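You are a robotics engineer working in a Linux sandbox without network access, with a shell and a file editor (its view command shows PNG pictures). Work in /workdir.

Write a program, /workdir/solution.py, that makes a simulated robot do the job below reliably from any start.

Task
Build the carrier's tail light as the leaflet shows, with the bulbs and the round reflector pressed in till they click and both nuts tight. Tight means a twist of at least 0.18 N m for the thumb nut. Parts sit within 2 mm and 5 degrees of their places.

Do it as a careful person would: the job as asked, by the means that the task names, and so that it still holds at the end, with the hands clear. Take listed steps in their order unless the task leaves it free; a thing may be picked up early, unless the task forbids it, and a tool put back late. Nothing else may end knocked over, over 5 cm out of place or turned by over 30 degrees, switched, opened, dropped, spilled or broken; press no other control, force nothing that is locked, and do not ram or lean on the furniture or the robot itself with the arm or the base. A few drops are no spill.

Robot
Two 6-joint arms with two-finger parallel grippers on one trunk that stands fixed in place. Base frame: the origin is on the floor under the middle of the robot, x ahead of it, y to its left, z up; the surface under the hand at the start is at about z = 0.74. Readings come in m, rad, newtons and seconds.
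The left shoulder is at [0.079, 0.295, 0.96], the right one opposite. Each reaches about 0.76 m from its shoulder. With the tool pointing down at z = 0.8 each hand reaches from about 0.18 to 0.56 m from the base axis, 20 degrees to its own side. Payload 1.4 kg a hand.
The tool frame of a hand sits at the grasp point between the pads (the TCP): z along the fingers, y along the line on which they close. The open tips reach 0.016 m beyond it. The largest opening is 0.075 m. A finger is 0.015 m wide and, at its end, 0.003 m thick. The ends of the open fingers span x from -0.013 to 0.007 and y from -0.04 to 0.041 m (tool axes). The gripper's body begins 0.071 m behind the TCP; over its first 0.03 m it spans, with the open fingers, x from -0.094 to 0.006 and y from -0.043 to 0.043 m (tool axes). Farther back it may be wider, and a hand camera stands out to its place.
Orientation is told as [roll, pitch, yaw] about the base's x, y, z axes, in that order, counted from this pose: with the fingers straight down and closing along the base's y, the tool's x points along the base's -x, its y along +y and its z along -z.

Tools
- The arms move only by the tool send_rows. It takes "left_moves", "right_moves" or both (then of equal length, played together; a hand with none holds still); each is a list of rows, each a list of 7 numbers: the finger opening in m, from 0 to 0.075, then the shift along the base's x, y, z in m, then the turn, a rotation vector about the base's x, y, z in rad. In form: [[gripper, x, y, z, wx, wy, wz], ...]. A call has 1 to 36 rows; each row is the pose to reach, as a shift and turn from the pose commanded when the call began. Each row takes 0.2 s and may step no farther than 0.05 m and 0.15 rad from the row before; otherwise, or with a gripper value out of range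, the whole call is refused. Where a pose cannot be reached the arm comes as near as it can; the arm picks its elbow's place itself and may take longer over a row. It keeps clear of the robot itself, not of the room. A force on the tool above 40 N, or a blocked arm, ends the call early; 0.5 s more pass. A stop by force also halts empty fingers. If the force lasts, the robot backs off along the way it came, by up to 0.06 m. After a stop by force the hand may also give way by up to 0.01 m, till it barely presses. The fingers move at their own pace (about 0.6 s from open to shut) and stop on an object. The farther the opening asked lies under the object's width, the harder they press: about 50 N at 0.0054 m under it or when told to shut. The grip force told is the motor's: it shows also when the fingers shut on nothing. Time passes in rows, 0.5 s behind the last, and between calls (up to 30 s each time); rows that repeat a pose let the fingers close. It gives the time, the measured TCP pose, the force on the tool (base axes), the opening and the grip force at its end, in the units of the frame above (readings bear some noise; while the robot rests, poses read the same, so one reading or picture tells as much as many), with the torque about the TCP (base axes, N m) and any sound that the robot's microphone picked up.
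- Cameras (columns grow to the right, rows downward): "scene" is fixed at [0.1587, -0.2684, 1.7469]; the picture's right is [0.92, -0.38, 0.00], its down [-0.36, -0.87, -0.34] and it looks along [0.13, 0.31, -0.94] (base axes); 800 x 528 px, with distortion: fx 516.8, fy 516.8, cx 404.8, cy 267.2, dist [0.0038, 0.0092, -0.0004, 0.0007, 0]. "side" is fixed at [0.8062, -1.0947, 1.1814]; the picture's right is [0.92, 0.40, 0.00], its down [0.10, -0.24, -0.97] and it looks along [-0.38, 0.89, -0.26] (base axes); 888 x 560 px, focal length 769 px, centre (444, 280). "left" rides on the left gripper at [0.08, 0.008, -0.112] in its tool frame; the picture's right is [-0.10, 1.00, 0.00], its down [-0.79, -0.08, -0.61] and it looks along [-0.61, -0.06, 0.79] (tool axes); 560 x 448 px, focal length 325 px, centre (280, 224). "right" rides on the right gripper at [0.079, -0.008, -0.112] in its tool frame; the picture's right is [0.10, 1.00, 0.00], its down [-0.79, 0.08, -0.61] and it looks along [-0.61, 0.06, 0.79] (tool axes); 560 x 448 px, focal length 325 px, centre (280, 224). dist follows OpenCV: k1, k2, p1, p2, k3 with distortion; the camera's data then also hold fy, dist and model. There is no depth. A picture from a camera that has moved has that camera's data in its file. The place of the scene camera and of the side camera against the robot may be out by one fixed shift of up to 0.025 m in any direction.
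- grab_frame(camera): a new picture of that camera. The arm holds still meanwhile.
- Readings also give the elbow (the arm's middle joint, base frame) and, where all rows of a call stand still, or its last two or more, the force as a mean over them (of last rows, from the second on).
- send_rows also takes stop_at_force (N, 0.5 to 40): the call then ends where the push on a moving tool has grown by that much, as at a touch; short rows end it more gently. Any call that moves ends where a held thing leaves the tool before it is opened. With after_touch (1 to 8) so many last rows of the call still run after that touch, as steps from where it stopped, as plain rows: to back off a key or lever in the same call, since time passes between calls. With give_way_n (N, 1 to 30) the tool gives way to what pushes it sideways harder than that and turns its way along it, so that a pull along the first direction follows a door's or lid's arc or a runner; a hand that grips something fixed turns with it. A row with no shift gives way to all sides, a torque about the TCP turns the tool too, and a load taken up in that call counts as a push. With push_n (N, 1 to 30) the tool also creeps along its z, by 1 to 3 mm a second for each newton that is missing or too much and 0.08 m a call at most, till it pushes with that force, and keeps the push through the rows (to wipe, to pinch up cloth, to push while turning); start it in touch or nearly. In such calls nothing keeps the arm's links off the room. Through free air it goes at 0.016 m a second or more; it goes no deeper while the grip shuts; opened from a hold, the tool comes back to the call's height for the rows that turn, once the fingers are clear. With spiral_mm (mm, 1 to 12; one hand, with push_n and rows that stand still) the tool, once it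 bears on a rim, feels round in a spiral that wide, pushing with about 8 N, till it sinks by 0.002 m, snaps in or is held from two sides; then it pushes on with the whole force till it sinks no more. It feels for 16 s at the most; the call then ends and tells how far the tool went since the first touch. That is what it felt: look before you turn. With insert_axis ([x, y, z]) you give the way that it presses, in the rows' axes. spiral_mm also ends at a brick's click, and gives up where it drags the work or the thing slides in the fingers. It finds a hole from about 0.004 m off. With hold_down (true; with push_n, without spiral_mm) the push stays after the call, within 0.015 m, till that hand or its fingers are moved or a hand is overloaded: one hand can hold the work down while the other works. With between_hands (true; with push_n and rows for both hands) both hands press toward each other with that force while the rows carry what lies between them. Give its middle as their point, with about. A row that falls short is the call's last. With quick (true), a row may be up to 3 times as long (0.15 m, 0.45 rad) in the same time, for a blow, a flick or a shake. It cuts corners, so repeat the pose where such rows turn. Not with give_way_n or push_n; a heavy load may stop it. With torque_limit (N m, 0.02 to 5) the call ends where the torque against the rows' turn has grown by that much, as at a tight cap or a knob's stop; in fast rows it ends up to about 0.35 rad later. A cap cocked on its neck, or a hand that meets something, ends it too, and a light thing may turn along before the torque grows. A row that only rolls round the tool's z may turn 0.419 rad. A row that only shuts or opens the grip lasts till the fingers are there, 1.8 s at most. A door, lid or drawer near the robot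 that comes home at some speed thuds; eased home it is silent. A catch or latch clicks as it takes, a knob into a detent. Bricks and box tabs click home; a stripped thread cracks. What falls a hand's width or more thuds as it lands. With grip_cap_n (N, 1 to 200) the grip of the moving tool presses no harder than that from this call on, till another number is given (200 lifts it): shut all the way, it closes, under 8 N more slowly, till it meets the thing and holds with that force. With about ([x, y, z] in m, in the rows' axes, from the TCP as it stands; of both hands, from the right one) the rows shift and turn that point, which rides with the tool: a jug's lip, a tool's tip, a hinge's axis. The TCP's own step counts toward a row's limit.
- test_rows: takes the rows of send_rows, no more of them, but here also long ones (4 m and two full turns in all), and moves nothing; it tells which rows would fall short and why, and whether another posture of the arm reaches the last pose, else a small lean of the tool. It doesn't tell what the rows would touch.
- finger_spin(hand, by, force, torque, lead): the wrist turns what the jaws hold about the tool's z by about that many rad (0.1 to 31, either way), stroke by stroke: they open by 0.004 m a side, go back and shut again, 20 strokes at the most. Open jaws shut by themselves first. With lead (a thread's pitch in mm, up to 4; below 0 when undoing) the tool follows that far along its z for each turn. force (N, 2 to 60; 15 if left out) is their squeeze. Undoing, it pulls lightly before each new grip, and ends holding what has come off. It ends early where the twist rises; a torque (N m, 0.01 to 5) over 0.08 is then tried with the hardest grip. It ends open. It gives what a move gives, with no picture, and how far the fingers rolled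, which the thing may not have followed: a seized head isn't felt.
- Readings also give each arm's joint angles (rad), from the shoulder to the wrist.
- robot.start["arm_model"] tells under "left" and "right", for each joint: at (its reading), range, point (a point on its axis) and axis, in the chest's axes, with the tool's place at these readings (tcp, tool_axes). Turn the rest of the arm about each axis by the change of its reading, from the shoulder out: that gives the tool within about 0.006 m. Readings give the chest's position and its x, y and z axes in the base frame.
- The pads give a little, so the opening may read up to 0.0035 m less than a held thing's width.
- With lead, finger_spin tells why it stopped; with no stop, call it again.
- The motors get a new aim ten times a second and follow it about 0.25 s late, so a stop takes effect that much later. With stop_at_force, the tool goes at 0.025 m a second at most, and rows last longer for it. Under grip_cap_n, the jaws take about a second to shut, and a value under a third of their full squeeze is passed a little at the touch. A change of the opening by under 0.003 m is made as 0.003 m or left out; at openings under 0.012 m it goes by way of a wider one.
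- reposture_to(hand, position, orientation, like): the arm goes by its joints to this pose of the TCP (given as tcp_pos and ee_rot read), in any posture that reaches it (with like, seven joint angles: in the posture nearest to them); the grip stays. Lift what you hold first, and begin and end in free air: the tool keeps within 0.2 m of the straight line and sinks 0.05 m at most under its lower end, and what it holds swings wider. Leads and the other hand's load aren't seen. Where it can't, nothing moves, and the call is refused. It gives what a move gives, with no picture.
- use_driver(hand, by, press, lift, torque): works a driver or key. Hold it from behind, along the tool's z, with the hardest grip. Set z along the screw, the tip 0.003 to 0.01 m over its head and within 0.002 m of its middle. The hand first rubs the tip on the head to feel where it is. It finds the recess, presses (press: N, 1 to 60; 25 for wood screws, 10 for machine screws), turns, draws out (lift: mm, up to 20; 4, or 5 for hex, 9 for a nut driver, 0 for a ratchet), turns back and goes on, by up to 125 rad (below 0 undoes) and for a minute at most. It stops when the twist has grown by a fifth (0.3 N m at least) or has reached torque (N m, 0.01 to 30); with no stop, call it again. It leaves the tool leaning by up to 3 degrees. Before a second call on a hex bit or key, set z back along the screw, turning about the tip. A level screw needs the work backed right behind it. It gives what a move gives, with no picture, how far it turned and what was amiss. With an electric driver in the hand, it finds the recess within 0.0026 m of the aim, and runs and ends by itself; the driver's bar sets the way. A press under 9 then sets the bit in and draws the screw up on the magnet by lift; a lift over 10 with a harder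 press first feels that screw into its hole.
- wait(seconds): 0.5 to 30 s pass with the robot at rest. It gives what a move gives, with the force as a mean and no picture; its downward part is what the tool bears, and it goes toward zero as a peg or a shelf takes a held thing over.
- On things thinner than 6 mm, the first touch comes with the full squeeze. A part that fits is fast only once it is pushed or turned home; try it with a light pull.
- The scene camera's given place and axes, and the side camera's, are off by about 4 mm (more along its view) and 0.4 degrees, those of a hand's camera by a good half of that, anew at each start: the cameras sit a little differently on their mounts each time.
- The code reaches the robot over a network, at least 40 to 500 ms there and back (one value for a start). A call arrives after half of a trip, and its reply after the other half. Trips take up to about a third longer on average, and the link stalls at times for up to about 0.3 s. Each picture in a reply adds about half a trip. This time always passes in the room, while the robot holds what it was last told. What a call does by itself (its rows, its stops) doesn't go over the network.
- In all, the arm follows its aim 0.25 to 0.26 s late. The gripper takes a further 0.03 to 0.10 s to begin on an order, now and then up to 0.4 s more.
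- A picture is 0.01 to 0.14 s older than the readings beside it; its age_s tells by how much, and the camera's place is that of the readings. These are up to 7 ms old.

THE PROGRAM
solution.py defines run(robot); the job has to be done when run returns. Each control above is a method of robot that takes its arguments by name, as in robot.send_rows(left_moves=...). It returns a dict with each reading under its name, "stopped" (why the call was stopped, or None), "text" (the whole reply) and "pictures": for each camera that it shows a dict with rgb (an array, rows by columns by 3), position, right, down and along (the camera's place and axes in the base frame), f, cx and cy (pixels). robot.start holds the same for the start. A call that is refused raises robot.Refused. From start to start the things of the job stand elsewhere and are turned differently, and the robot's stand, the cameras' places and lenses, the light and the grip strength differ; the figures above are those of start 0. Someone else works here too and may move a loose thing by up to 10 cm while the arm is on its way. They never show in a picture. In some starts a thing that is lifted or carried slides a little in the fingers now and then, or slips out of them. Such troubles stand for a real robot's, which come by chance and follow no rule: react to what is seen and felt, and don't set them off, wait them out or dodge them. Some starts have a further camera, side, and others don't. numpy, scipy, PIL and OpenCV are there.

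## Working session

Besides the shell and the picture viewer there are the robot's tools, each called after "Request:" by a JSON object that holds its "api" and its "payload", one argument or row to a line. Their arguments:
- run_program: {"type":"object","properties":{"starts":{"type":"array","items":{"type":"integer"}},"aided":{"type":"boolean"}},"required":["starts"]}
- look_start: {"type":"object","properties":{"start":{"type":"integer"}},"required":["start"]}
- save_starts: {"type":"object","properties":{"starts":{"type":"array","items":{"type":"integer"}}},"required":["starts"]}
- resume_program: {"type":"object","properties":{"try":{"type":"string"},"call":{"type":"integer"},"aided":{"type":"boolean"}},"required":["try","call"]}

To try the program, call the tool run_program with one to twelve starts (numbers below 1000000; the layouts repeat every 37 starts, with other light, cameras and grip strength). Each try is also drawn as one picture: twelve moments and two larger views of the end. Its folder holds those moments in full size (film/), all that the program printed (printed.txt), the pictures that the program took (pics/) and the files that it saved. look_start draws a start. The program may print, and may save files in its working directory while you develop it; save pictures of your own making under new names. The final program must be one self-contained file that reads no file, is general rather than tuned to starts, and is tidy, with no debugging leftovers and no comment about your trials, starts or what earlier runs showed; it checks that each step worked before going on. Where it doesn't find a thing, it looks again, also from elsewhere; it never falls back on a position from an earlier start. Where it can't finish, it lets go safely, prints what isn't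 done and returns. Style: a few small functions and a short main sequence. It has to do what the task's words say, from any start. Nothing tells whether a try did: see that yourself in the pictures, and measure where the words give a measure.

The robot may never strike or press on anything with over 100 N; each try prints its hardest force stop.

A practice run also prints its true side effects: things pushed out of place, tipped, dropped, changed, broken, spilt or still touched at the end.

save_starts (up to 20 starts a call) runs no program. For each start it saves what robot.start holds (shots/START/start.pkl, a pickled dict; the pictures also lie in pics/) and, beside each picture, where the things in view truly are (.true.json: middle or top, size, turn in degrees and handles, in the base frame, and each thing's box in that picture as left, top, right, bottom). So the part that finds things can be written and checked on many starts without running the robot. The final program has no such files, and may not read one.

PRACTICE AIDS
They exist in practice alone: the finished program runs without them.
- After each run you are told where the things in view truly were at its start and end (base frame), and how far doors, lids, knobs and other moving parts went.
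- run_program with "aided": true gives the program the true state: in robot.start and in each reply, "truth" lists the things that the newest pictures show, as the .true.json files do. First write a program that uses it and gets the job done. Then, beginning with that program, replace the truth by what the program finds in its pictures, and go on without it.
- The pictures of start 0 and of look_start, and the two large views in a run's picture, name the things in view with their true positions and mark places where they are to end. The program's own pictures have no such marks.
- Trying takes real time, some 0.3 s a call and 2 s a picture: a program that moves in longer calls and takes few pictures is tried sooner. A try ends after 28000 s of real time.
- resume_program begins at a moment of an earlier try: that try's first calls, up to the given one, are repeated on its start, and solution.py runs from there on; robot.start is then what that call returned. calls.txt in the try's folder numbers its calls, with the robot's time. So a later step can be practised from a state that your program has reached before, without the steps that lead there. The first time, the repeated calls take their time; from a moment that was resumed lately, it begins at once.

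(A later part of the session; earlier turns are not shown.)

```bash
cd /workdir; cat src/e_arm.py src/f_bench.py
```

```text
from d_finding import *


# ------------------------------------------------------------------ one arm, calibrated as it goes

WIDE = 0.075
# How the true joint angles differ from their readings: joint, cause, expected size and its spread (mrad).
JOINT_ERRORS = [(1, 'zero', 3, 4), (2, 'zero', 1.5, 3), (3, 'zero', 0, 45), (4, 'zero', 0, 35), (5, 'zero', 0, 45),
                (1, 'load', 1.0, 0.3), (2, 'load', 1.4, 0.4), (3, 'load', 5.7, 1.5), (4, 'load', 0.6, 0.4),
                (3, 'slack', 2.3, 0.8), (4, 'slack', 2.8, 0.8), (3, 'angle', -0.8, 1), (4, 'angle', -2.3, 1),
                (0, 'way', -1.9, 0.5), (4, 'way', -1, 0.4), *((joint, 'here', 0, 1.2) for joint in range(6))]
FIRST_DOUBT = np.diag(np.r_[18, 18, 6, 6, 8, 15, 2.5, 2.5, 3, 3, 3, 3, [error[3] for error in JOINT_ERRORS]] * MM) ** 2
JOINT_NOISE = np.array([0.9, 0.6, 0.6, 0.7, 0.7, 0.7]) * MM
FRICTION = np.array([3.0, 6.0, 6.0, 3.5, 2.5, 3.0]) * MM
GIVE = np.array([12.5, 13.5, 14, 105, 101, 100]) * MM  # rad for each N m on a joint


class Trouble(Exception):
    """A step did not go as meant."""


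class Arm:
    """Knows where its tool truly is. Its unknowns (the place of its shoulder, its camera's mount,
    the errors of its joints) are learnt from each picture of the board by a Kalman filter."""

    def __init__(self, robot, name):
        self.robot, self.name, self.side = robot, name, SIDES[name]
        self.base = np.eye(4)
        self.reply, self.opening = robot.start, WIDE
        self.mount = inverse(self.reading()) @ camera_pose(robot.start['pictures'][name])
        self.errors = np.r_[0, 0, 0, 0, -20, 0, np.zeros(6), [error[2] for error in JOINT_ERRORS]] * MM
        self.doubt = FIRST_DOUBT
        self.q = self.aim = joints(self.reading(), self.side)
        self.way, self.sounds = np.zeros(6), []

    def read(self, what):
        return np.array(self.reply[f'{self.name}_{what}'])

    def reading(self):
        roll, pitch, yaw = self.read('ee_rot')
        return shift(self.read('tcp_pos')) @ turn(Z, yaw) @ turn(Y, pitch) @ turn(X, roll) @ DOWN

    def _causes(self, q):
        """How much each of the joint errors turns each joint."""
        poses = links(q, self.side)
        places, axes = poses[:6, :3, 3], np.einsum('kij,kj->ki', poses[:6, :3, :3], JOINT_AXES)
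        masses = [(1, 1.0, places[1:3].mean(0)), (2, 0.8, places[2:4].mean(0)), (3, 0.4, places[4]),
                  (5, 0.8, carry(poses[6], np.array([-0.044, 0, -0.11]))[0])]
        load = sum(dot(np.cross(at - places, -9.8 * kg * Z), axes) * (np.arange(6) <= link) for link, kg, at in masses)
        causes = dict(zero=np.ones(6), here=np.ones(6), load=load, slack=np.tanh(10 * load), angle=q, way=self.way)
        return np.array([np.eye(6)[joint] * causes[cause][joint] for joint, cause, _, _ in JOINT_ERRORS]).T

    def _stand(self):
        shoulder = shift(SHOULDER * [1, self.side, 1])
        return nudge(self.base @ shoulder, self.errors[:6]) @ inverse(shoulder)

    def _links(self):
        return self._stand() @ links(self.q + self._causes(self.q) @ self.errors[12:], self.side)

    def tool(self):
        return self._links()[6]

    def predict(self, path):
        """Where the tool truly is at these joint readings."""
        error = self._causes(path[-1]) @ self.errors[12:]
        return self._stand() @ np.array([links(q + error, self.side)[6] for q in path])

    def camera(self):
        """The camera's pose in the tool's frame."""
        return nudge(self.mount, self.errors[6:12])

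    def solve(self, tools):
        """The joint readings at which the tool has these poses; for many at once, to a degree or so."""
        true = joints(inverse(self._stand()) @ tools, self.side)
        q = true - self._causes(self.q) @ self.errors[12:]
        if q.ndim == 1:
            q = true - self._causes(q) @ self.errors[12:]
        q[..., 2] *= true[..., 2] > 0
        return q

    def look(self, solids, held=None):
        """A picture with its camera's true pose; view.located tells whether the board confirmed it."""
        poses = self._links()
        tool, prior = poses[6], poses[6] @ self.camera()
        view = View(self.robot.grab_frame(camera=self.name)['pictures'][self.name], prior)
        width = self.read('grip_width')
        for points in (finger_points(width, 1), finger_points(width, -1), BODY_POINTS + 10 * MM * Z):
            view.blot(view.open, carry(tool, points), 5)
        past_hand = view.open.copy()
        if held:
            view.blot(view.open, held.at(tool @ held.pose).lines(view.eye)[0], 5)

        def spins(axes, about):
            return np.c_[np.cross(axes, view.eye - about), axes].T

        by_joint = spins(np.einsum('kij,kj->ki', poses[:6, :3, :3], JOINT_AXES), poses[:6, :3, 3])
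        by_mount = np.kron(np.eye(2), tool[:3, :3])
        effect = np.c_[np.eye(6)[:, :3], spins(np.eye(3), poses[0, :3, 3]), by_mount, by_joint @ self._causes(self.q)]
        noise = (by_joint * JOINT_NOISE ** 2) @ by_joint.T + doubt_of(0.3, 0.05)
        for known in (self.doubt, self.doubt + 0.15 * FIRST_DOUBT):
            doubt = effect @ known @ effect.T + noise
            spread = locate_camera(view, doubt, solids)
            view.located = spread is not None
            if view.located:
                gain = known @ effect.T @ inverse(doubt)
                self.errors = self.errors + gain @ between(prior, view.pose)
                self.doubt = known - gain @ (doubt - spread) @ gain.T
                break
        view.open, view.tool = past_hand, view.pose @ inverse(self.camera())
        return view

    def note(self, reply):
        """Takes in the readings after a call."""
        self.reply, before = reply, self.q
        self.sounds += [line for line in reply['text'].splitlines() if 'heard' in line]
        self.q = joints(self.reading(), self.side)
        self.way = np.clip(self.way + (self.q - before) / (3 * MM), -1, 1)
        kept = np.r_[np.ones(len(self.errors) - 6), np.full(6, np.exp(-abs(self.q - before).max() / 0.3))]
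        self.errors, self.doubt = kept * self.errors, np.outer(kept, kept) * self.doubt + (1 - kept ** 2) * FIRST_DOUBT
        return reply

    def send(self, path, **options):
        """Aims the joints at each row of path in turn."""
        aims = [self.aim]
        for q in path:
            step = between(*(links(end, self.side)[6] for end in (aims[-1], q)))
            aims += [*np.linspace(aims[-1], q, int(max(norm(step[:3]) / 0.047, norm(step[3:]) / 0.14)) + 2)[1:]]
        for first in range(0, len(aims) - 1, 36):
            now, *poses = (links(q, self.side)[6] for q in aims[first:first + 37])
            rows = [[self.opening, *map(float, between(now, pose))] for pose in poses]
            reply = self.note(self.robot.send_rows(**{f'{self.name}_moves': rows}, **options))
            self.aim = aims[first + len(rows)]
            if reply['stopped'] or 'out of reach' in reply['text']:
                self.aim = self.q
                raise Trouble(reply['stopped'] or 'a pose was out of reach')

    def follow(self, stops, pace=1.0, lead=0.0):
        """Takes the joints through the stops, aiming a little ahead of them against friction."""
        stops = np.array([self.q, *stops])
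        dense = np.vstack([np.linspace(a, b, 12, endpoint=False) for a, b in zip(stops, stops[1:])] + [stops[-1]])
        tools = [links(q, self.side)[6] for q in dense]
        steps = np.array([between(a, b) for a, b in zip(tools, tools[1:])])
        sizes = [norm(steps[:, :3]) / 0.04, norm(steps[:, 3:]) / 0.125, abs(np.diff(dense, axis=0)).max(1) / 0.14]
        rows = np.r_[0, np.cumsum(np.max(sizes, 0) / pace + 1e-9)]
        marks = np.linspace(0, rows[-1], int(rows[-1]) + 2)
        path = np.array([np.interp(marks, rows, joint) for joint in dense.T]).T
        ways = np.clip(self.way + np.diff(path, axis=0) * len(path) / (3 * MM), -1, 1)
        self.send(path[1:] + FRICTION * ways + lead)

    def fly(self, stops):
        """Follows the stops through free air and comes to rest, where the joints lie close to their aim."""
        self.follow(stops)
        for _ in range(4):
            before = self.q
            if abs(self.aim - before).max() > 0.025:
                self.note(self.robot.wait(seconds=0.5))
            if abs(self.q - before).max() < 0.004:
                break
        self.aim = self.q + np.clip(self.aim - self.q, -1.5 * FRICTION, 1.5 * FRICTION)

    def slide(self, step, pace=0.12):
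        """Shifts the tool slowly in a straight line."""
        lead = np.clip(self.aim - self.q - FRICTION * self.way, -1.5 * FRICTION, 1.5 * FRICTION)
        self.follow([self.solve(shift(step * part) @ self.tool()) for part in (0.5, 1)], pace, lead)

    def _levers(self, points):
        """How points of the hand shift as each joint turns."""
        poses = self._links()
        axes = np.einsum('kij,kj->ki', poses[:6, :3, :3], JOINT_AXES)
        return np.cross(axes[:, None], carry(poses[6], points) - poses[:6, None, :3, 3])

    def height(self, points, targets):
        return (carry(self.tool(), points) - targets)[:, 2].mean()

    def centre(self, points, targets):
        """Brings points of the hand right over their targets, by the wrist alone, which has the least friction."""
        for _ in range(6):
            miss = (targets - carry(self.tool(), points))[:, :2]
            if norm(miss).max() < 0.5 * MM:
                break
            step = np.r_[0, 0, 0, np.linalg.lstsq(self._levers(points)[3:, :, :2].reshape(3, -1).T, miss.ravel())[0]]
            slack = np.sign(step) * np.maximum(FRICTION - np.sign(step) * (self.aim - self.q), 0)
            self.send([self.aim + (abs(step) > MM) * (0.7 * slack + np.clip(0.9 * step, -0.04, 0.04))])

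    def approach(self, points, targets):
        """Lowers points of the hand to their targets in short steps, centring them after each.
        Gives the height at which they stay over the targets."""
        height = np.inf
        for steps_left in range(7, -1, -1):
            self.centre(points, targets)
            before, height = height, self.height(points, targets)
            if -2.5 * MM < height < 1.5 * MM or height > max(3 * MM, before - MM) or not steps_left:
                return height
            self.slide(-(height - 0.5 * MM * np.sign(height)) / np.ceil(abs(height) / (14 * MM)) * Z)

    def press(self, tool, point, force):
        """Lets a point of the hand push down with this force, without drifting from that pose."""
        aim = self.solve(tool) - GIVE * self._levers(point)[:, 0, 2] * force
        self.send([*np.linspace(self.aim, aim, int(abs(aim - self.aim).max() / 0.025) + 2)[1:], aim])

    def grip(self, opening, **options):
        self.opening = float(np.clip(opening, 0, WIDE))
        self.send([self.aim] * 2, **options)
        return float(self.read('grip_width'))
from e_arm import *


# ------------------------------------------------------------------ the bench: what stands where, and moving about it

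SURE = {'lens': 0.45, 'reflector': 0.45, 'nut': 0.27, 'bulb': 0.36, 'cup': 0.25, 'bezel': 0.4}


class Bench:
    def __init__(self, robot):
        self.robot = robot
        self.arms = [Arm(robot, name) for name in SIDES]
        self.arm = self.held = self.width = None
        self.parts, self.room, self.snags = [], list(FURNITURE), []

    def start(self):
        """Clears the fixed camera's view and finds the board and the leaflet in it."""
        for arm in self.arms:
            arm.fly([self.home(arm)])
        scene = self.robot.grab_frame(camera='scene')['pictures']['scene']
        base = find_board(scene)
        for arm in self.arms:
            arm.base = base
        view = View(scene, base @ camera_pose(scene))
        locate_camera(view, doubt_of(5, 0.5), FIXTURE_SOLIDS)
        leaflet = find_flat('leaflet', [view], np.arange(0.12, 0.34, 0.004), np.arange(-0.16, 0.16, 0.004), 0.746,
                            np.arange(-24, 25, 1.5))
        self.room += [leaflet.solid(), [*base[:2, 3], 0.175, 0.42, np.arctan2(*base[1::-1, 0]), 0, 0.875, 0]]
        self.parts = [Part('bezel', shift(BEZEL_REST))]

    def home(self, arm):
        return joints(shift([0.26, 0.47 * arm.side, 0.99]) @ turn(Z, 0.5 * arm.side) @ DOWN, arm.side)

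    def solids(self, without=None):
        return np.array([*FIXTURE_SOLIDS, *(part.solid() for part in self.parts if part is not without)])

    def clearance(self, tools, balls, without=None):
        """For each tool pose, the least distance (up to 25 mm) from the balls that ride with it to anything else."""
        points = carry(tools, balls[:, :3])
        gaps = np.full(points.shape[:-1], 0.025, np.float32)
        x, y, z = np.moveaxis(points, -1, 0).astype(np.float32, order='C')
        radii = np.broadcast_to(balls[:, 3].astype(np.float32), x.shape)
        for solid in np.array([*self.room, *self.solids(without)], np.float32):
            reach, top = norm(solid[2:4]) + solid[5] + 0.025, solid[6] + solid[2] * solid[7] + 0.025
            near = (z - radii < top) & (np.maximum(abs(x - solid[0]), abs(y - solid[1])) - radii < reach)
            gaps[near] = np.minimum(gaps[near], distance(points[near], solid[None])[:, 0] - radii[near])
        return gaps.min(-1)

    def holding(self):
        """The held part where it now is."""
        return self.held.at(self.arm.tool() @ self.held.pose)

    def balls(self, arm):
        return np.vstack([hand_balls(max(arm.opening, arm.read('grip_width')))] + [part.balls() for part in [self.held] if part])

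    def use(self, arm):
        """Makes this the arm at work, once the other is out of its way."""
        if self.arm not in (arm, None):
            self.travel(self.arm.predict([self.home(self.arm)])[0])
        self.arm = arm

    def travel(self, goal):
        """Takes the tool to goal through free air, over whatever is in the way."""
        arm, balls = self.arm, self.balls(self.arm)
        here, options = arm.tool(), []
        need = min(22 * MM, self.clearance(np.array([here, goal]), balls).min() - MM)

        def raised(tool, height):
            inward = unit((carry(arm.base, SHOULDER * [1, arm.side, 1])[0] - tool[:3, 3]) * [1, 1, 0])
            rise = max(height - tool[2, 3], 0)
            tools = shift(rise * (Z + np.outer([0, 0.3, 0.6, 1, 1.5], inward))) @ tool
            usable = (joint_room(arm.solve(tools)) > 0) & (self.clearance(tools, balls) >= need)
            return [tools[usable.argmax()]] if rise and usable.any() else []

        for height in (0, 0.84, 0.87, 0.91, 0.96, 1.02):
            stops = [arm.solve(tool) for tool in (*raised(here, height), *raised(goal, height), goal)]
            path = np.vstack([np.linspace(a, b, 14) for a, b in zip([arm.q, *stops], stops)])
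            options.append((self.clearance(arm.predict(path), balls).min(), stops))
            if options[-1][0] >= need:
                break
        arm.fly(max(options, key=lambda option: option[0])[1])

    def look(self):
        return self.arm.look(self.solids(), self.held)

    def look_at(self, point, away, arms=None, unlike=()):
        """A view of the point from about that far, as steep as an arm can get it, and not from where
        the views in unlike were taken."""
        leans = itertools.product(np.arange(-180, 180, 15), (-30, -15, 0, 15, 30, 45), (-20, 0, 20))
        attitudes = np.array([turn(Z, a * DEG) @ turn(Y, -b * DEG) @ turn(X, c * DEG) @ DOWN for a, b, c in leans])
        options = []
        for arm, extra in itertools.product(arms or self.arms, (0, 0.04)):
            aim = carry(arm.camera(), (away + extra) * Z - 0.75 * (away + extra - 0.2) * Y)[0]
            tools = shift(point) @ attitudes @ shift(-aim)
            q, sight = arm.solve(tools), unit((tools @ arm.camera())[:, :3, 3] - point)
            cost = angle(sight, Z) + 0.2 * abs(q - arm.q).max(1) + 0.1 * abs(q[:, 5]) + 0.25 * (arm is not self.arm)
            for view in unlike:
                cost += 3 * np.maximum(0.55 - angle(sight, unit(view.eye - point)), 0)
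            usable = np.flatnonzero((joint_room(q) > 0.06) & (q[:, 2] > 0.4))
            usable = usable[self.clearance(tools[usable], hand_balls(WIDE)) > 20 * MM]
            options += [(cost[k] + 8 * extra, arm, tools[k]) for k in usable]
        if not options:
            return None
        _, arm, tool = min(options, key=lambda option: option[0])
        self.use(arm)
        self.travel(tool)
        if arm.opening < WIDE:
            arm.grip(WIDE)
        return self.look()

    def survey(self, aside=0.0):
        """Views of the whole bench, each place in two or more."""
        views = []
        for arm in self.arms:
            places = [(-0.06, 0.1), (-0.18, 0.1), (-0.18, 0.31), (-0.06, 0.33), (0.06, 0.31), (0.18, 0.29),
                      (0.18, 0.1), (0.06, 0.1), (-0.06, 0.1)]
            views += [self.look_at(np.array([x + aside, (y - aside) * arm.side, BOARD]), 0.33, [arm]) for x, y in places][1:]
        return [view for view in views if view and view.located]

    def places(self):
        """Where on the board and the table round it a loose part may lie."""
        places = grid(np.arange(-0.25, 0.32, 0.003), np.arange(-0.44, 0.44, 0.003), 0)
        places[:, 2] = ground(places)
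        for solid in np.array([*self.room, *self.solids()])[:, None]:
            places = places[distance(places + 0.012 * Z, solid)[:, 0] > MM]
        return places

    def examine(self, part):
        """Whether two close views show the part about there. If so, its pose is put right."""
        views = []
        for point in part.marks[[0, -1]] + part.middle - part.pose[:3, 3]:
            views += filter(None, [self.look_at(point, 0.2, views and [self.arm], views)])
        score, seen = identify(part, views, self.solids(part))
        if score > SURE[part.kind]:
            part.pose = seen.pose
        return score > SURE[part.kind]

    def missing(self, kind, colour):
        return KIT[kind, colour][0] - sum((part.kind, part.colour) == (kind, colour) for part in self.parts)

    def take_stock(self, views, places):
        """Adds to the known parts those missing ones that the views show, after a closer look where in doubt."""
        for sort in filter(lambda sort: self.missing(*sort), KIT):
            for score, part in search(*sort, places, views, self.parts, 3 * self.missing(*sort) + 4):
                if self.missing(*sort) and (score > SURE[part.kind] + 0.1 or self.examine(part)) and apart(part, self.parts):
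                    self.parts.append(part)

    def find_missing(self, near=None):
        """Looks for the parts whose places aren't known: round a place, if one is given, and then all over."""
        if near is not None:
            views = [self.look_at(np.r_[near[:2], BOARD] + 0.06 * aside, 0.3) for aside in (X, Y, -X, -Y)]
            places = self.places()
            self.take_stock(list(filter(None, views)), places[norm((places - near)[:, :2]) < 0.15])
        for aside in (0, 0.035):
            if any(self.missing(*sort) for sort in KIT):
                self.take_stock(self.survey(aside), self.places())
```

```bash
cd /workdir; cat src/g_planning.py src/h_skills.py
```

```text
from f_bench import *


# ------------------------------------------------------------------ choosing how to hold a part, and with which arm

# Where the fingers take each kind: the height along its axis and its width there.
WAISTS = {'cup': (18.5, 36.6), 'bulb': (27.5, 18.6), 'lens': (38, 45.4), 'nut': (14.5, 24.4), 'reflector': (13.5, 40),
          'bezel': (5, 58)}
# The tilts (degrees) at which a part falls back upright when let go, and those at which it stays lying.
SET_DOWN = {'cup': ((0, 7.5, 15), (72,)), 'bulb': ((0, 5, 10), (90,)), 'lens': ((0, 7.5, 15), (93,)),
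            'nut': ((0, 7.5, 15), (90,)), 'reflector': ((0,), (25,)), 'bezel': ((0,), ())}
# How far over its seat a part is clear of all that it goes over or into, where it meets the close fit,
# and where it rests until it is pressed or screwed home (mm).
ENTRIES = {'cup': (12, 11.4, 0), 'bulb': (22, 11.4, 1), 'lens': (29, 6, 0), 'bezel': (46, 45, 0), 'nut': (12, 12, 6),
           'reflector': (12, 8, 1)}
HOVER, GAP = 30 * MM, 2.5 * MM


@dataclass
class Holds:
    """The ways to hold one kind of part: its pose in the hand, the width between the fingers, the hand's
    lean against its axis, and a cost for being less firm."""
    poses: np.ndarray
    widths: np.ndarray
    leans: np.ndarray
    costs: np.ndarray


@lru_cache
def holds(kind):
    waist, width = np.array(WAISTS[kind]) * MM
    grips = [(shift(-waist * Z), width, np.arange(-180, 180, 5) * DEG, 0)]
    if kind == 'bezel':
        grips = [(turn(Z, np.pi / 2) @ shift([0, along, -waist]), width, np.arange(-30, 31, 5) * DEG, 15 * abs(along))
                 for along in np.arange(-3, 4) * 0.028]
        grips += [(shift([0, web, -waist]), 11 * MM, np.arange(-45, 46, 5) * DEG, 1 + 15 * abs(web))
                  for web in (SOCKETS[1:] + SOCKETS[:-1]) / 2]
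    if kind == 'bulb':
        length = SHAPES[kind].height
        grips += [(turn(X, np.pi / 2) @ shift(-length / 2 * Z), length, np.arange(-180, 180, 10) * DEG, 1)]
    rows = [(shift([-MM, 0, depth]) @ DOWN @ turn(Y, lean) @ grip, width, lean, cost + 60 * (depth - 7 * MM))
            for grip, width, leans, cost in grips for lean in leans for depth in np.array([12.5, 10, 7.5]) * MM]
    return Holds(*map(np.array, zip(*rows)))


def stances(poses, hold, spins):
    """The poses of the tool at so many spins round the part, with the part so in the hand."""
    return poses[..., None, :, :] @ turn(Z, np.arange(spins) * 2 * np.pi / spins) @ inverse(hold)[..., None, :, :]


def room_at(bench, tools, width, part):
    """The room that the hand has at these poses, when it is just open."""
    balls = hand_balls(width + 2 * GAP)
    balls[:, 3] += 0.03 * norm(balls[:, :3] - 16 * MM * Z)
    return bench.clearance(tools, balls, part)


def hover_height(goal):
    return (ENTRIES[goal.kind][0] * goal.seated + 14) * MM


def efforts(bench, part, tools, widths, rise=HOVER):
    """How awkward each of the tool poses is for each arm; infinite where it can't be had."""
    costs, downward = np.full((2, *tools.shape[:-2]), np.inf), tools[..., 2, 2] < -0.45
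    for side, arm in enumerate(bench.arms):
        q, above = arm.solve(tools[downward]), arm.solve(shift(rise * Z) @ tools[downward])
        slack, bend = np.minimum(joint_room(q), joint_room(above)), np.minimum(q[:, 2], above[:, 2])
        cost = 0.5 * ramp(slack, 0.15, 0.02) + 1.5 * ramp(bend, 0.9, 0.2) ** 2 + 0.05 * abs(q[:, 5]) + 0.2 * q[:, 4] ** 2
        cost += 3 * ramp(slack, 0.07, 0) + 3 * ramp(bend, 0.6, 0.14)
        costs[side, downward] = np.where((slack > 0) & (bend > 0.14), cost, np.inf)
    for width in set(widths):
        usable = np.isfinite(costs).any(0) & (widths == width)[:, None]
        room = room_at(bench, tools[usable], width, part)
        costs[:, usable] += np.where(room > -2 * MM, ramp(room, 8 * MM, 0) ** 2 + 8 * ramp(room, 1.5 * MM, -2 * MM) ** 2, np.inf)
    for snag in bench.snags:
        costs += 3 * (norm(tools[..., :3, 3] - snag[:3, 3]) < 0.05) * ramp(dot(tools[..., :3, 0], snag[:3, 0]), 0.8, 0.95)
    return costs


def spins_of(part):
    return 2 if part.kind == 'bezel' else 36


def free_spots(bench, part, count=5):
    """Roomy, level places on the board, well apart."""
    long, spots = part.kind == 'bezel', []
    places = grid(np.arange(-0.16, 0.115, 0.01), np.arange(-0.3, 0.301, 0.01), BOARD)
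    places = places[abs(places[:, 1]) < BOARD_Y - 0.19 * long]
    spine = places[:, None] + np.outer(np.linspace(-0.16, 0.16, 9) if long else 0, Y) + 0.5 * MM * Z
    room = distance(spine, np.array([*bench.room[1:], *bench.solids(part)[1:]])).min((1, 2))
    need = Bezel.width / 2 if long else max(part.shape.radius, 0.018)
    merit = np.where(room > need + 6 * MM, np.minimum(room, 0.06) - 0.03 * norm(places[:, :2]), 0)
    while len(spots) < count and merit.max() > 0:
        spots.append(places[merit.argmax()])
        merit[norm(places - spots[-1]) < 0.09] = 0
    return spots


def lay_downs(part, spot):
    """The poses in which the part may be let go at the spot, by tilt and heading."""
    headings = [0] if part.kind == 'bezel' else np.arange(0, 360, 20) * DEG
    return np.array([[resting(part.kind, spot, tilt * DEG, heading).pose for heading in headings]
                     for tilt in sum(SET_DOWN[part.kind], ())])


def stopovers(bench, part):
    """Where the part may be set down to be taken anew. For each way of lying there: the poses that lead
    to it, the cost of putting it in each with each arm and hold, and that of taking it again."""
    ways, righting = holds(part.kind), SET_DOWN[part.kind][0]
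    for spot in free_spots(bench, part):
        poses = lay_downs(part, spot)
        costs = efforts(bench, part, stances(poses[:, :, None], ways.poses, 2), ways.widths).min(-1)
        upright = costs[:, :len(righting)] + np.array(righting)[:, None, None] / 12
        yield np.concatenate(poses[:len(righting)]), np.concatenate(upright.swapaxes(0, 1), 1), costs[:, 0].min(1)
        for k, heading in itertools.product(range(len(righting), len(poses)), range(poses.shape[1])):
            yield poses[k, [heading]], costs[:, k, [heading]], costs[:, k, heading]


@dataclass
class Plan:
    cost: float
    arm: Arm
    hold: np.ndarray
    width: float
    tool: np.ndarray
    goal: Part


def picking(bench, part):
    """For each arm and hold, the cost of taking the part and the best pose of the tool for it."""
    ways = holds(part.kind)
    tools = stances(part.pose, ways.poses, spins_of(part))
    costs = efforts(bench, part, tools, ways.widths)
    return costs.min(-1) + ways.costs, tools[np.arange(len(tools)), costs.argmin(-1)]


def seating(bench, part, seat):
    """For each arm and hold, the cost of putting the part into the seat."""
    ways = holds(part.kind)
    costs = efforts(bench, part, stances(seat.pose, ways.poses, spins_of(part)), ways.widths, hover_height(seat)).min(-1)
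    square = ways.leans ** 2 * {'nut': 20, 'bulb': 6}.get(part.kind, 3)
    return costs + square + np.where(ways.widths == ways.widths[0], 0, np.inf)


def plan(bench, part, seats):
    """How to take the part to one of the seats or, if that is awkward, to a place from where it goes
    better. With no seats: how to take it out of the way."""
    ways, (taking, tools) = holds(part.kind), picking(bench, part)
    onward, goals = np.full(taking.shape, np.inf), np.full(taking.shape, part)
    for seat in seats:
        costs = seating(bench, part, seat)
        goals[costs < onward], onward = seat, np.minimum(costs, onward)
    stops = list(stopovers(bench, part)) if (taking + onward).min() > 2.5 else []
    for poses, putting, retaking in stops * 3:
        by_stop = putting.min(1) + 1.5 + (retaking + ways.costs + (onward if seats else 0)).min()
        for side, k in np.argwhere(by_stop < onward):
            onward[side, k], goals[side, k] = by_stop[side, k], part.at(poses[putting[side, :, k].argmin()])
    side, k = np.unravel_index((taking + onward).argmin(), onward.shape)
    return Plan((taking + onward)[side, k], bench.arms[side], ways.poses[k], ways.widths[k], tools[side, k], goals[side, k])
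from g_planning import *


# ------------------------------------------------------------------ taking, setting down and seating a part

GRIPS = {'cup': 20, 'bulb': 25, 'lens': 20, 'nut': 25, 'reflector': 25, 'bezel': 200}
PADS, TIPS = 12 * MM * Z, 16 * MM * Z
NUT_OPENING, ENOUGH_TWIST = 32.5 * MM, 0.28


def opening_at(bench, tool, width, part=None):
    return min(width + 2 * GAP + np.clip(room_at(bench, tool[None], width, part)[0], -1.5 * MM, 9 * MM), WIDE)


def in_hand(bench, mm, degrees):
    """Looks where the held part sits between the fingers, in whose plane it may have shifted and turned."""
    view, solids = bench.look(), bench.solids()
    axes, held = np.kron(np.eye(2), view.tool[:3, :3]), replace(bench.held, colour='')

    def fitted(guess, mm, degrees):
        doubt = axes @ doubt_of(np.array([mm, 0.5, mm]), np.array([0.6, degrees, 1])) @ axes.T
        part = fit_part(guess, [view], doubt, solids)
        return belief(part, [view], solids)[0], part

    turned = view.tool @ shift(PADS) @ turn(Y, np.arange(-24, 25, 4) * DEG) @ shift(-PADS) @ held.pose
    steps = np.arange(-9, 10, 1.5) * MM
    guesses = best_shifts([held.at(pose) for pose in turned], [view], grid(steps, steps, 0) @ view.tool[:3, [0, 2, 1]].T)
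    kept = fitted(held.at(view.tool @ held.pose), mm, degrees)
    slid = max((fitted(guess, 2, 3) for guess in guesses[:3]), key=lambda option: option[0])
    bench.held.pose = inverse(view.tool) @ (slid if slid[0] > kept[0] + 0.12 else kept)[1].pose
    return view, kept, slid


def take(bench, part, way):
    arm = way.arm
    bench.use(arm)
    arm.opening = opening = opening_at(bench, way.tool, way.width, part)
    bench.travel(shift(HOVER * Z) @ way.tool)
    view, solids = bench.look(), bench.solids(part)
    seen = fit_part(part, [view], doubt_of(np.array([1.5, 1.5, 0.3]), 0.7), solids)
    if belief(replace(seen, colour=''), [view], solids)[0] < 0.4 * SURE[part.kind]:
        raise Trouble(f'the {part.kind} is not where it was')
    if arm.approach(PADS, carry(way.tool, PADS) + seen.middle - part.middle) > 3 * MM:
        raise Trouble(f'the fingers met something over the {part.kind}')
    if abs(arm.grip(0, grip_cap_n=GRIPS[part.kind]) - way.width) > 4 * MM:
        arm.grip(opening)
        raise Trouble(f'the fingers missed the {part.kind}')
    bench.parts.remove(part)
    bench.held, bench.width = seen.at(inverse(arm.tool()) @ seen.pose), way.width
    bench.held.pose[1, 3] -= carry(bench.held.pose @ inverse(part.pose) @ way.tool, PADS)[0, 1]
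    arm.slide(HOVER * Z, 0.3)
    in_hand(bench, 1, 2)


def carrying(bench, poses, rise):
    """The poses of the tool that put the held part in each of these poses, and how awkward they are."""
    arm, tools = bench.arm, stances(poses, bench.held.pose, spins_of(bench.held))
    costs = efforts(bench, bench.held, tools, np.full(len(poses), bench.width), rise)[bench.arms.index(arm)]
    if not np.isfinite(costs).any():
        raise Trouble(f'the {bench.held.kind} sits wrong in the hand')
    return tools, costs + 0.1 * abs(arm.solve(tools) - arm.q).max(-1)


def hover(bench, goal):
    """Carries the held part to just over the goal, set as it is to lie there. Gives the places for its marks."""
    for _ in range(3):
        tools, costs = carrying(bench, goal.pose[None], hover_height(goal))
        bench.travel(shift(hover_height(goal) * Z) @ tools[0, costs.argmin()])
        in_hand(bench, 1, 2)
        if angle(bench.holding().axis, goal.axis) < 2.5 * DEG:
            break
    return goal.marks[norm(goal.marks - bench.holding().marks[0]).argsort()]


def let_go(bench):
    bench.parts.append(bench.holding())
    bench.held = None
    bench.arm.grip(opening_at(bench, bench.arm.tool(), bench.width, bench.parts[-1]))
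    bench.arm.slide(HOVER * Z, 0.3)


def touch_down(bench, places):
    """Lowers the held part straight on until it rests; gives how far over its place that is."""
    arm, marks = bench.arm, bench.held.marks
    arm.slide(-(arm.height(marks, places) + 3 * MM) * Z)
    return arm.height(marks, places)


def set_down(bench, goal):
    places = hover(bench, goal)
    bench.arm.approach(bench.held.marks, places + 4 * MM * Z)
    if touch_down(bench, places) > 5 * MM:
        raise Trouble(f'the {goal.kind} met something on its way down')
    let_go(bench)


def put_aside(bench):
    """Sets the held part down wherever that goes best."""
    poses = np.reshape([lay_downs(bench.held, spot)[:, ::2] for spot in free_spots(bench, bench.held)], (-1, 4, 4))
    costs = carrying(bench, poses, HOVER)[1].min(1) + 1 - poses[:, 2, 2]
    set_down(bench, bench.held.at(poses[costs.argmin()]))


def insert(bench, seat):
    """Lowers the held part into its seat, aiming a little aside if it catches on the rim."""
    arm, places, (_, mouth, rest) = bench.arm, hover(bench, seat), np.outer(ENTRIES[seat.kind], MM * Z)
    for aside in (0 * X, 0 * X, X, -X, Y, -Y):
        arm.approach(bench.held.marks, places + mouth + 5 * MM * Z)
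        in_hand(bench, 0.3, 0.5)
        arm.centre(bench.held.marks, places + 1.2 * MM * aside)
        if touch_down(bench, places + rest) < 3 * MM:
            return let_go(bench)
        arm.slide((10 * MM - arm.height(bench.held.marks, places + mouth)) * Z)
    raise Trouble(f'the {seat.kind} does not go into its seat')


# ------------------------------------------------------------------ making a seated part fast

def press_home(bench, part):
    """Presses on the part with the shut fingertips until it clicks."""
    top, leans = carry(part.pose, part.shape.height * Z), np.arange(-20, 21, 5) * DEG
    tools = stances(shift(top[0]), shift(TIPS) @ DOWN @ turn(Y, leans), 36)
    costs = efforts(bench, part, tools, 0 * leans) + 6 * leans[:, None] ** 2
    side, *best = np.unravel_index(costs.argmin(), costs.shape)
    arm, tool = bench.arms[side], tools[tuple(best)]
    bench.use(arm)
    arm.opening, arm.sounds = 0.0, []
    bench.travel(shift(15 * MM * Z) @ tool)
    bench.look()
    arm.approach(TIPS, top + 4 * MM * Z)
    tool = shift((top - carry(arm.tool(), TIPS))[0]) @ arm.tool()
    for force in (4, 10, 16, 22, 28, 34):
        if not any('snap' in sound for sound in arm.sounds):
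            arm.press(tool, TIPS, force)
    arm.press(tool, TIPS, 0)
    arm.slide(HOVER * Z, 0.3)
    if not any('snap' in sound for sound in arm.sounds):
        raise Trouble(f'the {part.kind} did not click')


def stroke_of(bench, nut, seat):
    """The arm that can turn the nut farthest in one go, and the poses of its tool on the way, clockwise."""
    tools = stances(seat.pose, shift([-MM, 0, 10 * MM]) @ DOWN @ shift(-16 * MM * Z), 72)[::-1]
    costs = efforts(bench, nut, tools[:, None], np.full(72, NUT_OPENING - 2 * GAP), 15 * MM)[..., 0]
    runs = [(arm, list(run)) for arm, cost in zip(bench.arms, costs)
            for usable, run in itertools.groupby(np.arange(144) % 72, lambda k: cost[k] < 2) if usable]
    arm, run = max(runs, key=lambda option: len(option[1]), default=(None, []))
    if len(run) < 6:
        raise Trouble('there is no room to turn the nut')
    return arm, tools[run]


def tighten(arm, tools):
    """Turns slowly with the hardest grip. Gives the twist that was held over two steps."""
    arm.grip(0, grip_cap_n=200)
    lead, twists = arm.aim - arm.solve(tools[0]), [0, 0]
    for tool in tools[1:14]:
        arm.send([arm.solve(tool) + lead])
        twists.append(arm.read('ft_torque')[2])
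        if min(twists[-2:]) > 1.2 * ENOUGH_TWIST:
            break
    arm.grip(NUT_OPENING)
    return np.minimum(twists[1:], twists[:-1]).max()


def screw_down(bench, nut, seat):
    """Runs the nut down with a light grip, which slips when it is home, and then tightens it."""
    arm, tools = stroke_of(bench, nut, seat)
    bench.use(arm)
    arm.opening = NUT_OPENING
    bench.travel(shift(HOVER * Z) @ tools[0])
    bench.look()
    arm.approach(PADS, carry(tools[0], PADS))
    turns = max(nut.pose[2, 3] - seat.pose[2, 3], 0) / THREAD_PITCH + 1.5
    for _ in range(int(turns * 72 / (len(tools) - 1))):
        arm.grip(0, grip_cap_n=12)
        arm.follow([arm.solve(tool) for tool in tools[1:]])
        arm.grip(NUT_OPENING)
        arm.fly([arm.solve(tool) for tool in tools[::-1]])
    arm.approach(PADS, carry(tools[0], PADS))
    twist = tighten(arm, tools)
    arm.slide(HOVER * Z, 0.3)
    if not bench.examine(nut) or nut.pose[2, 3] > seat.pose[2, 3] + 1.8 * MM or twist < ENOUGH_TWIST:
        raise Trouble('the nut is not tight yet')
    print(f'nut tightened with {twist:.2f} N m')
```

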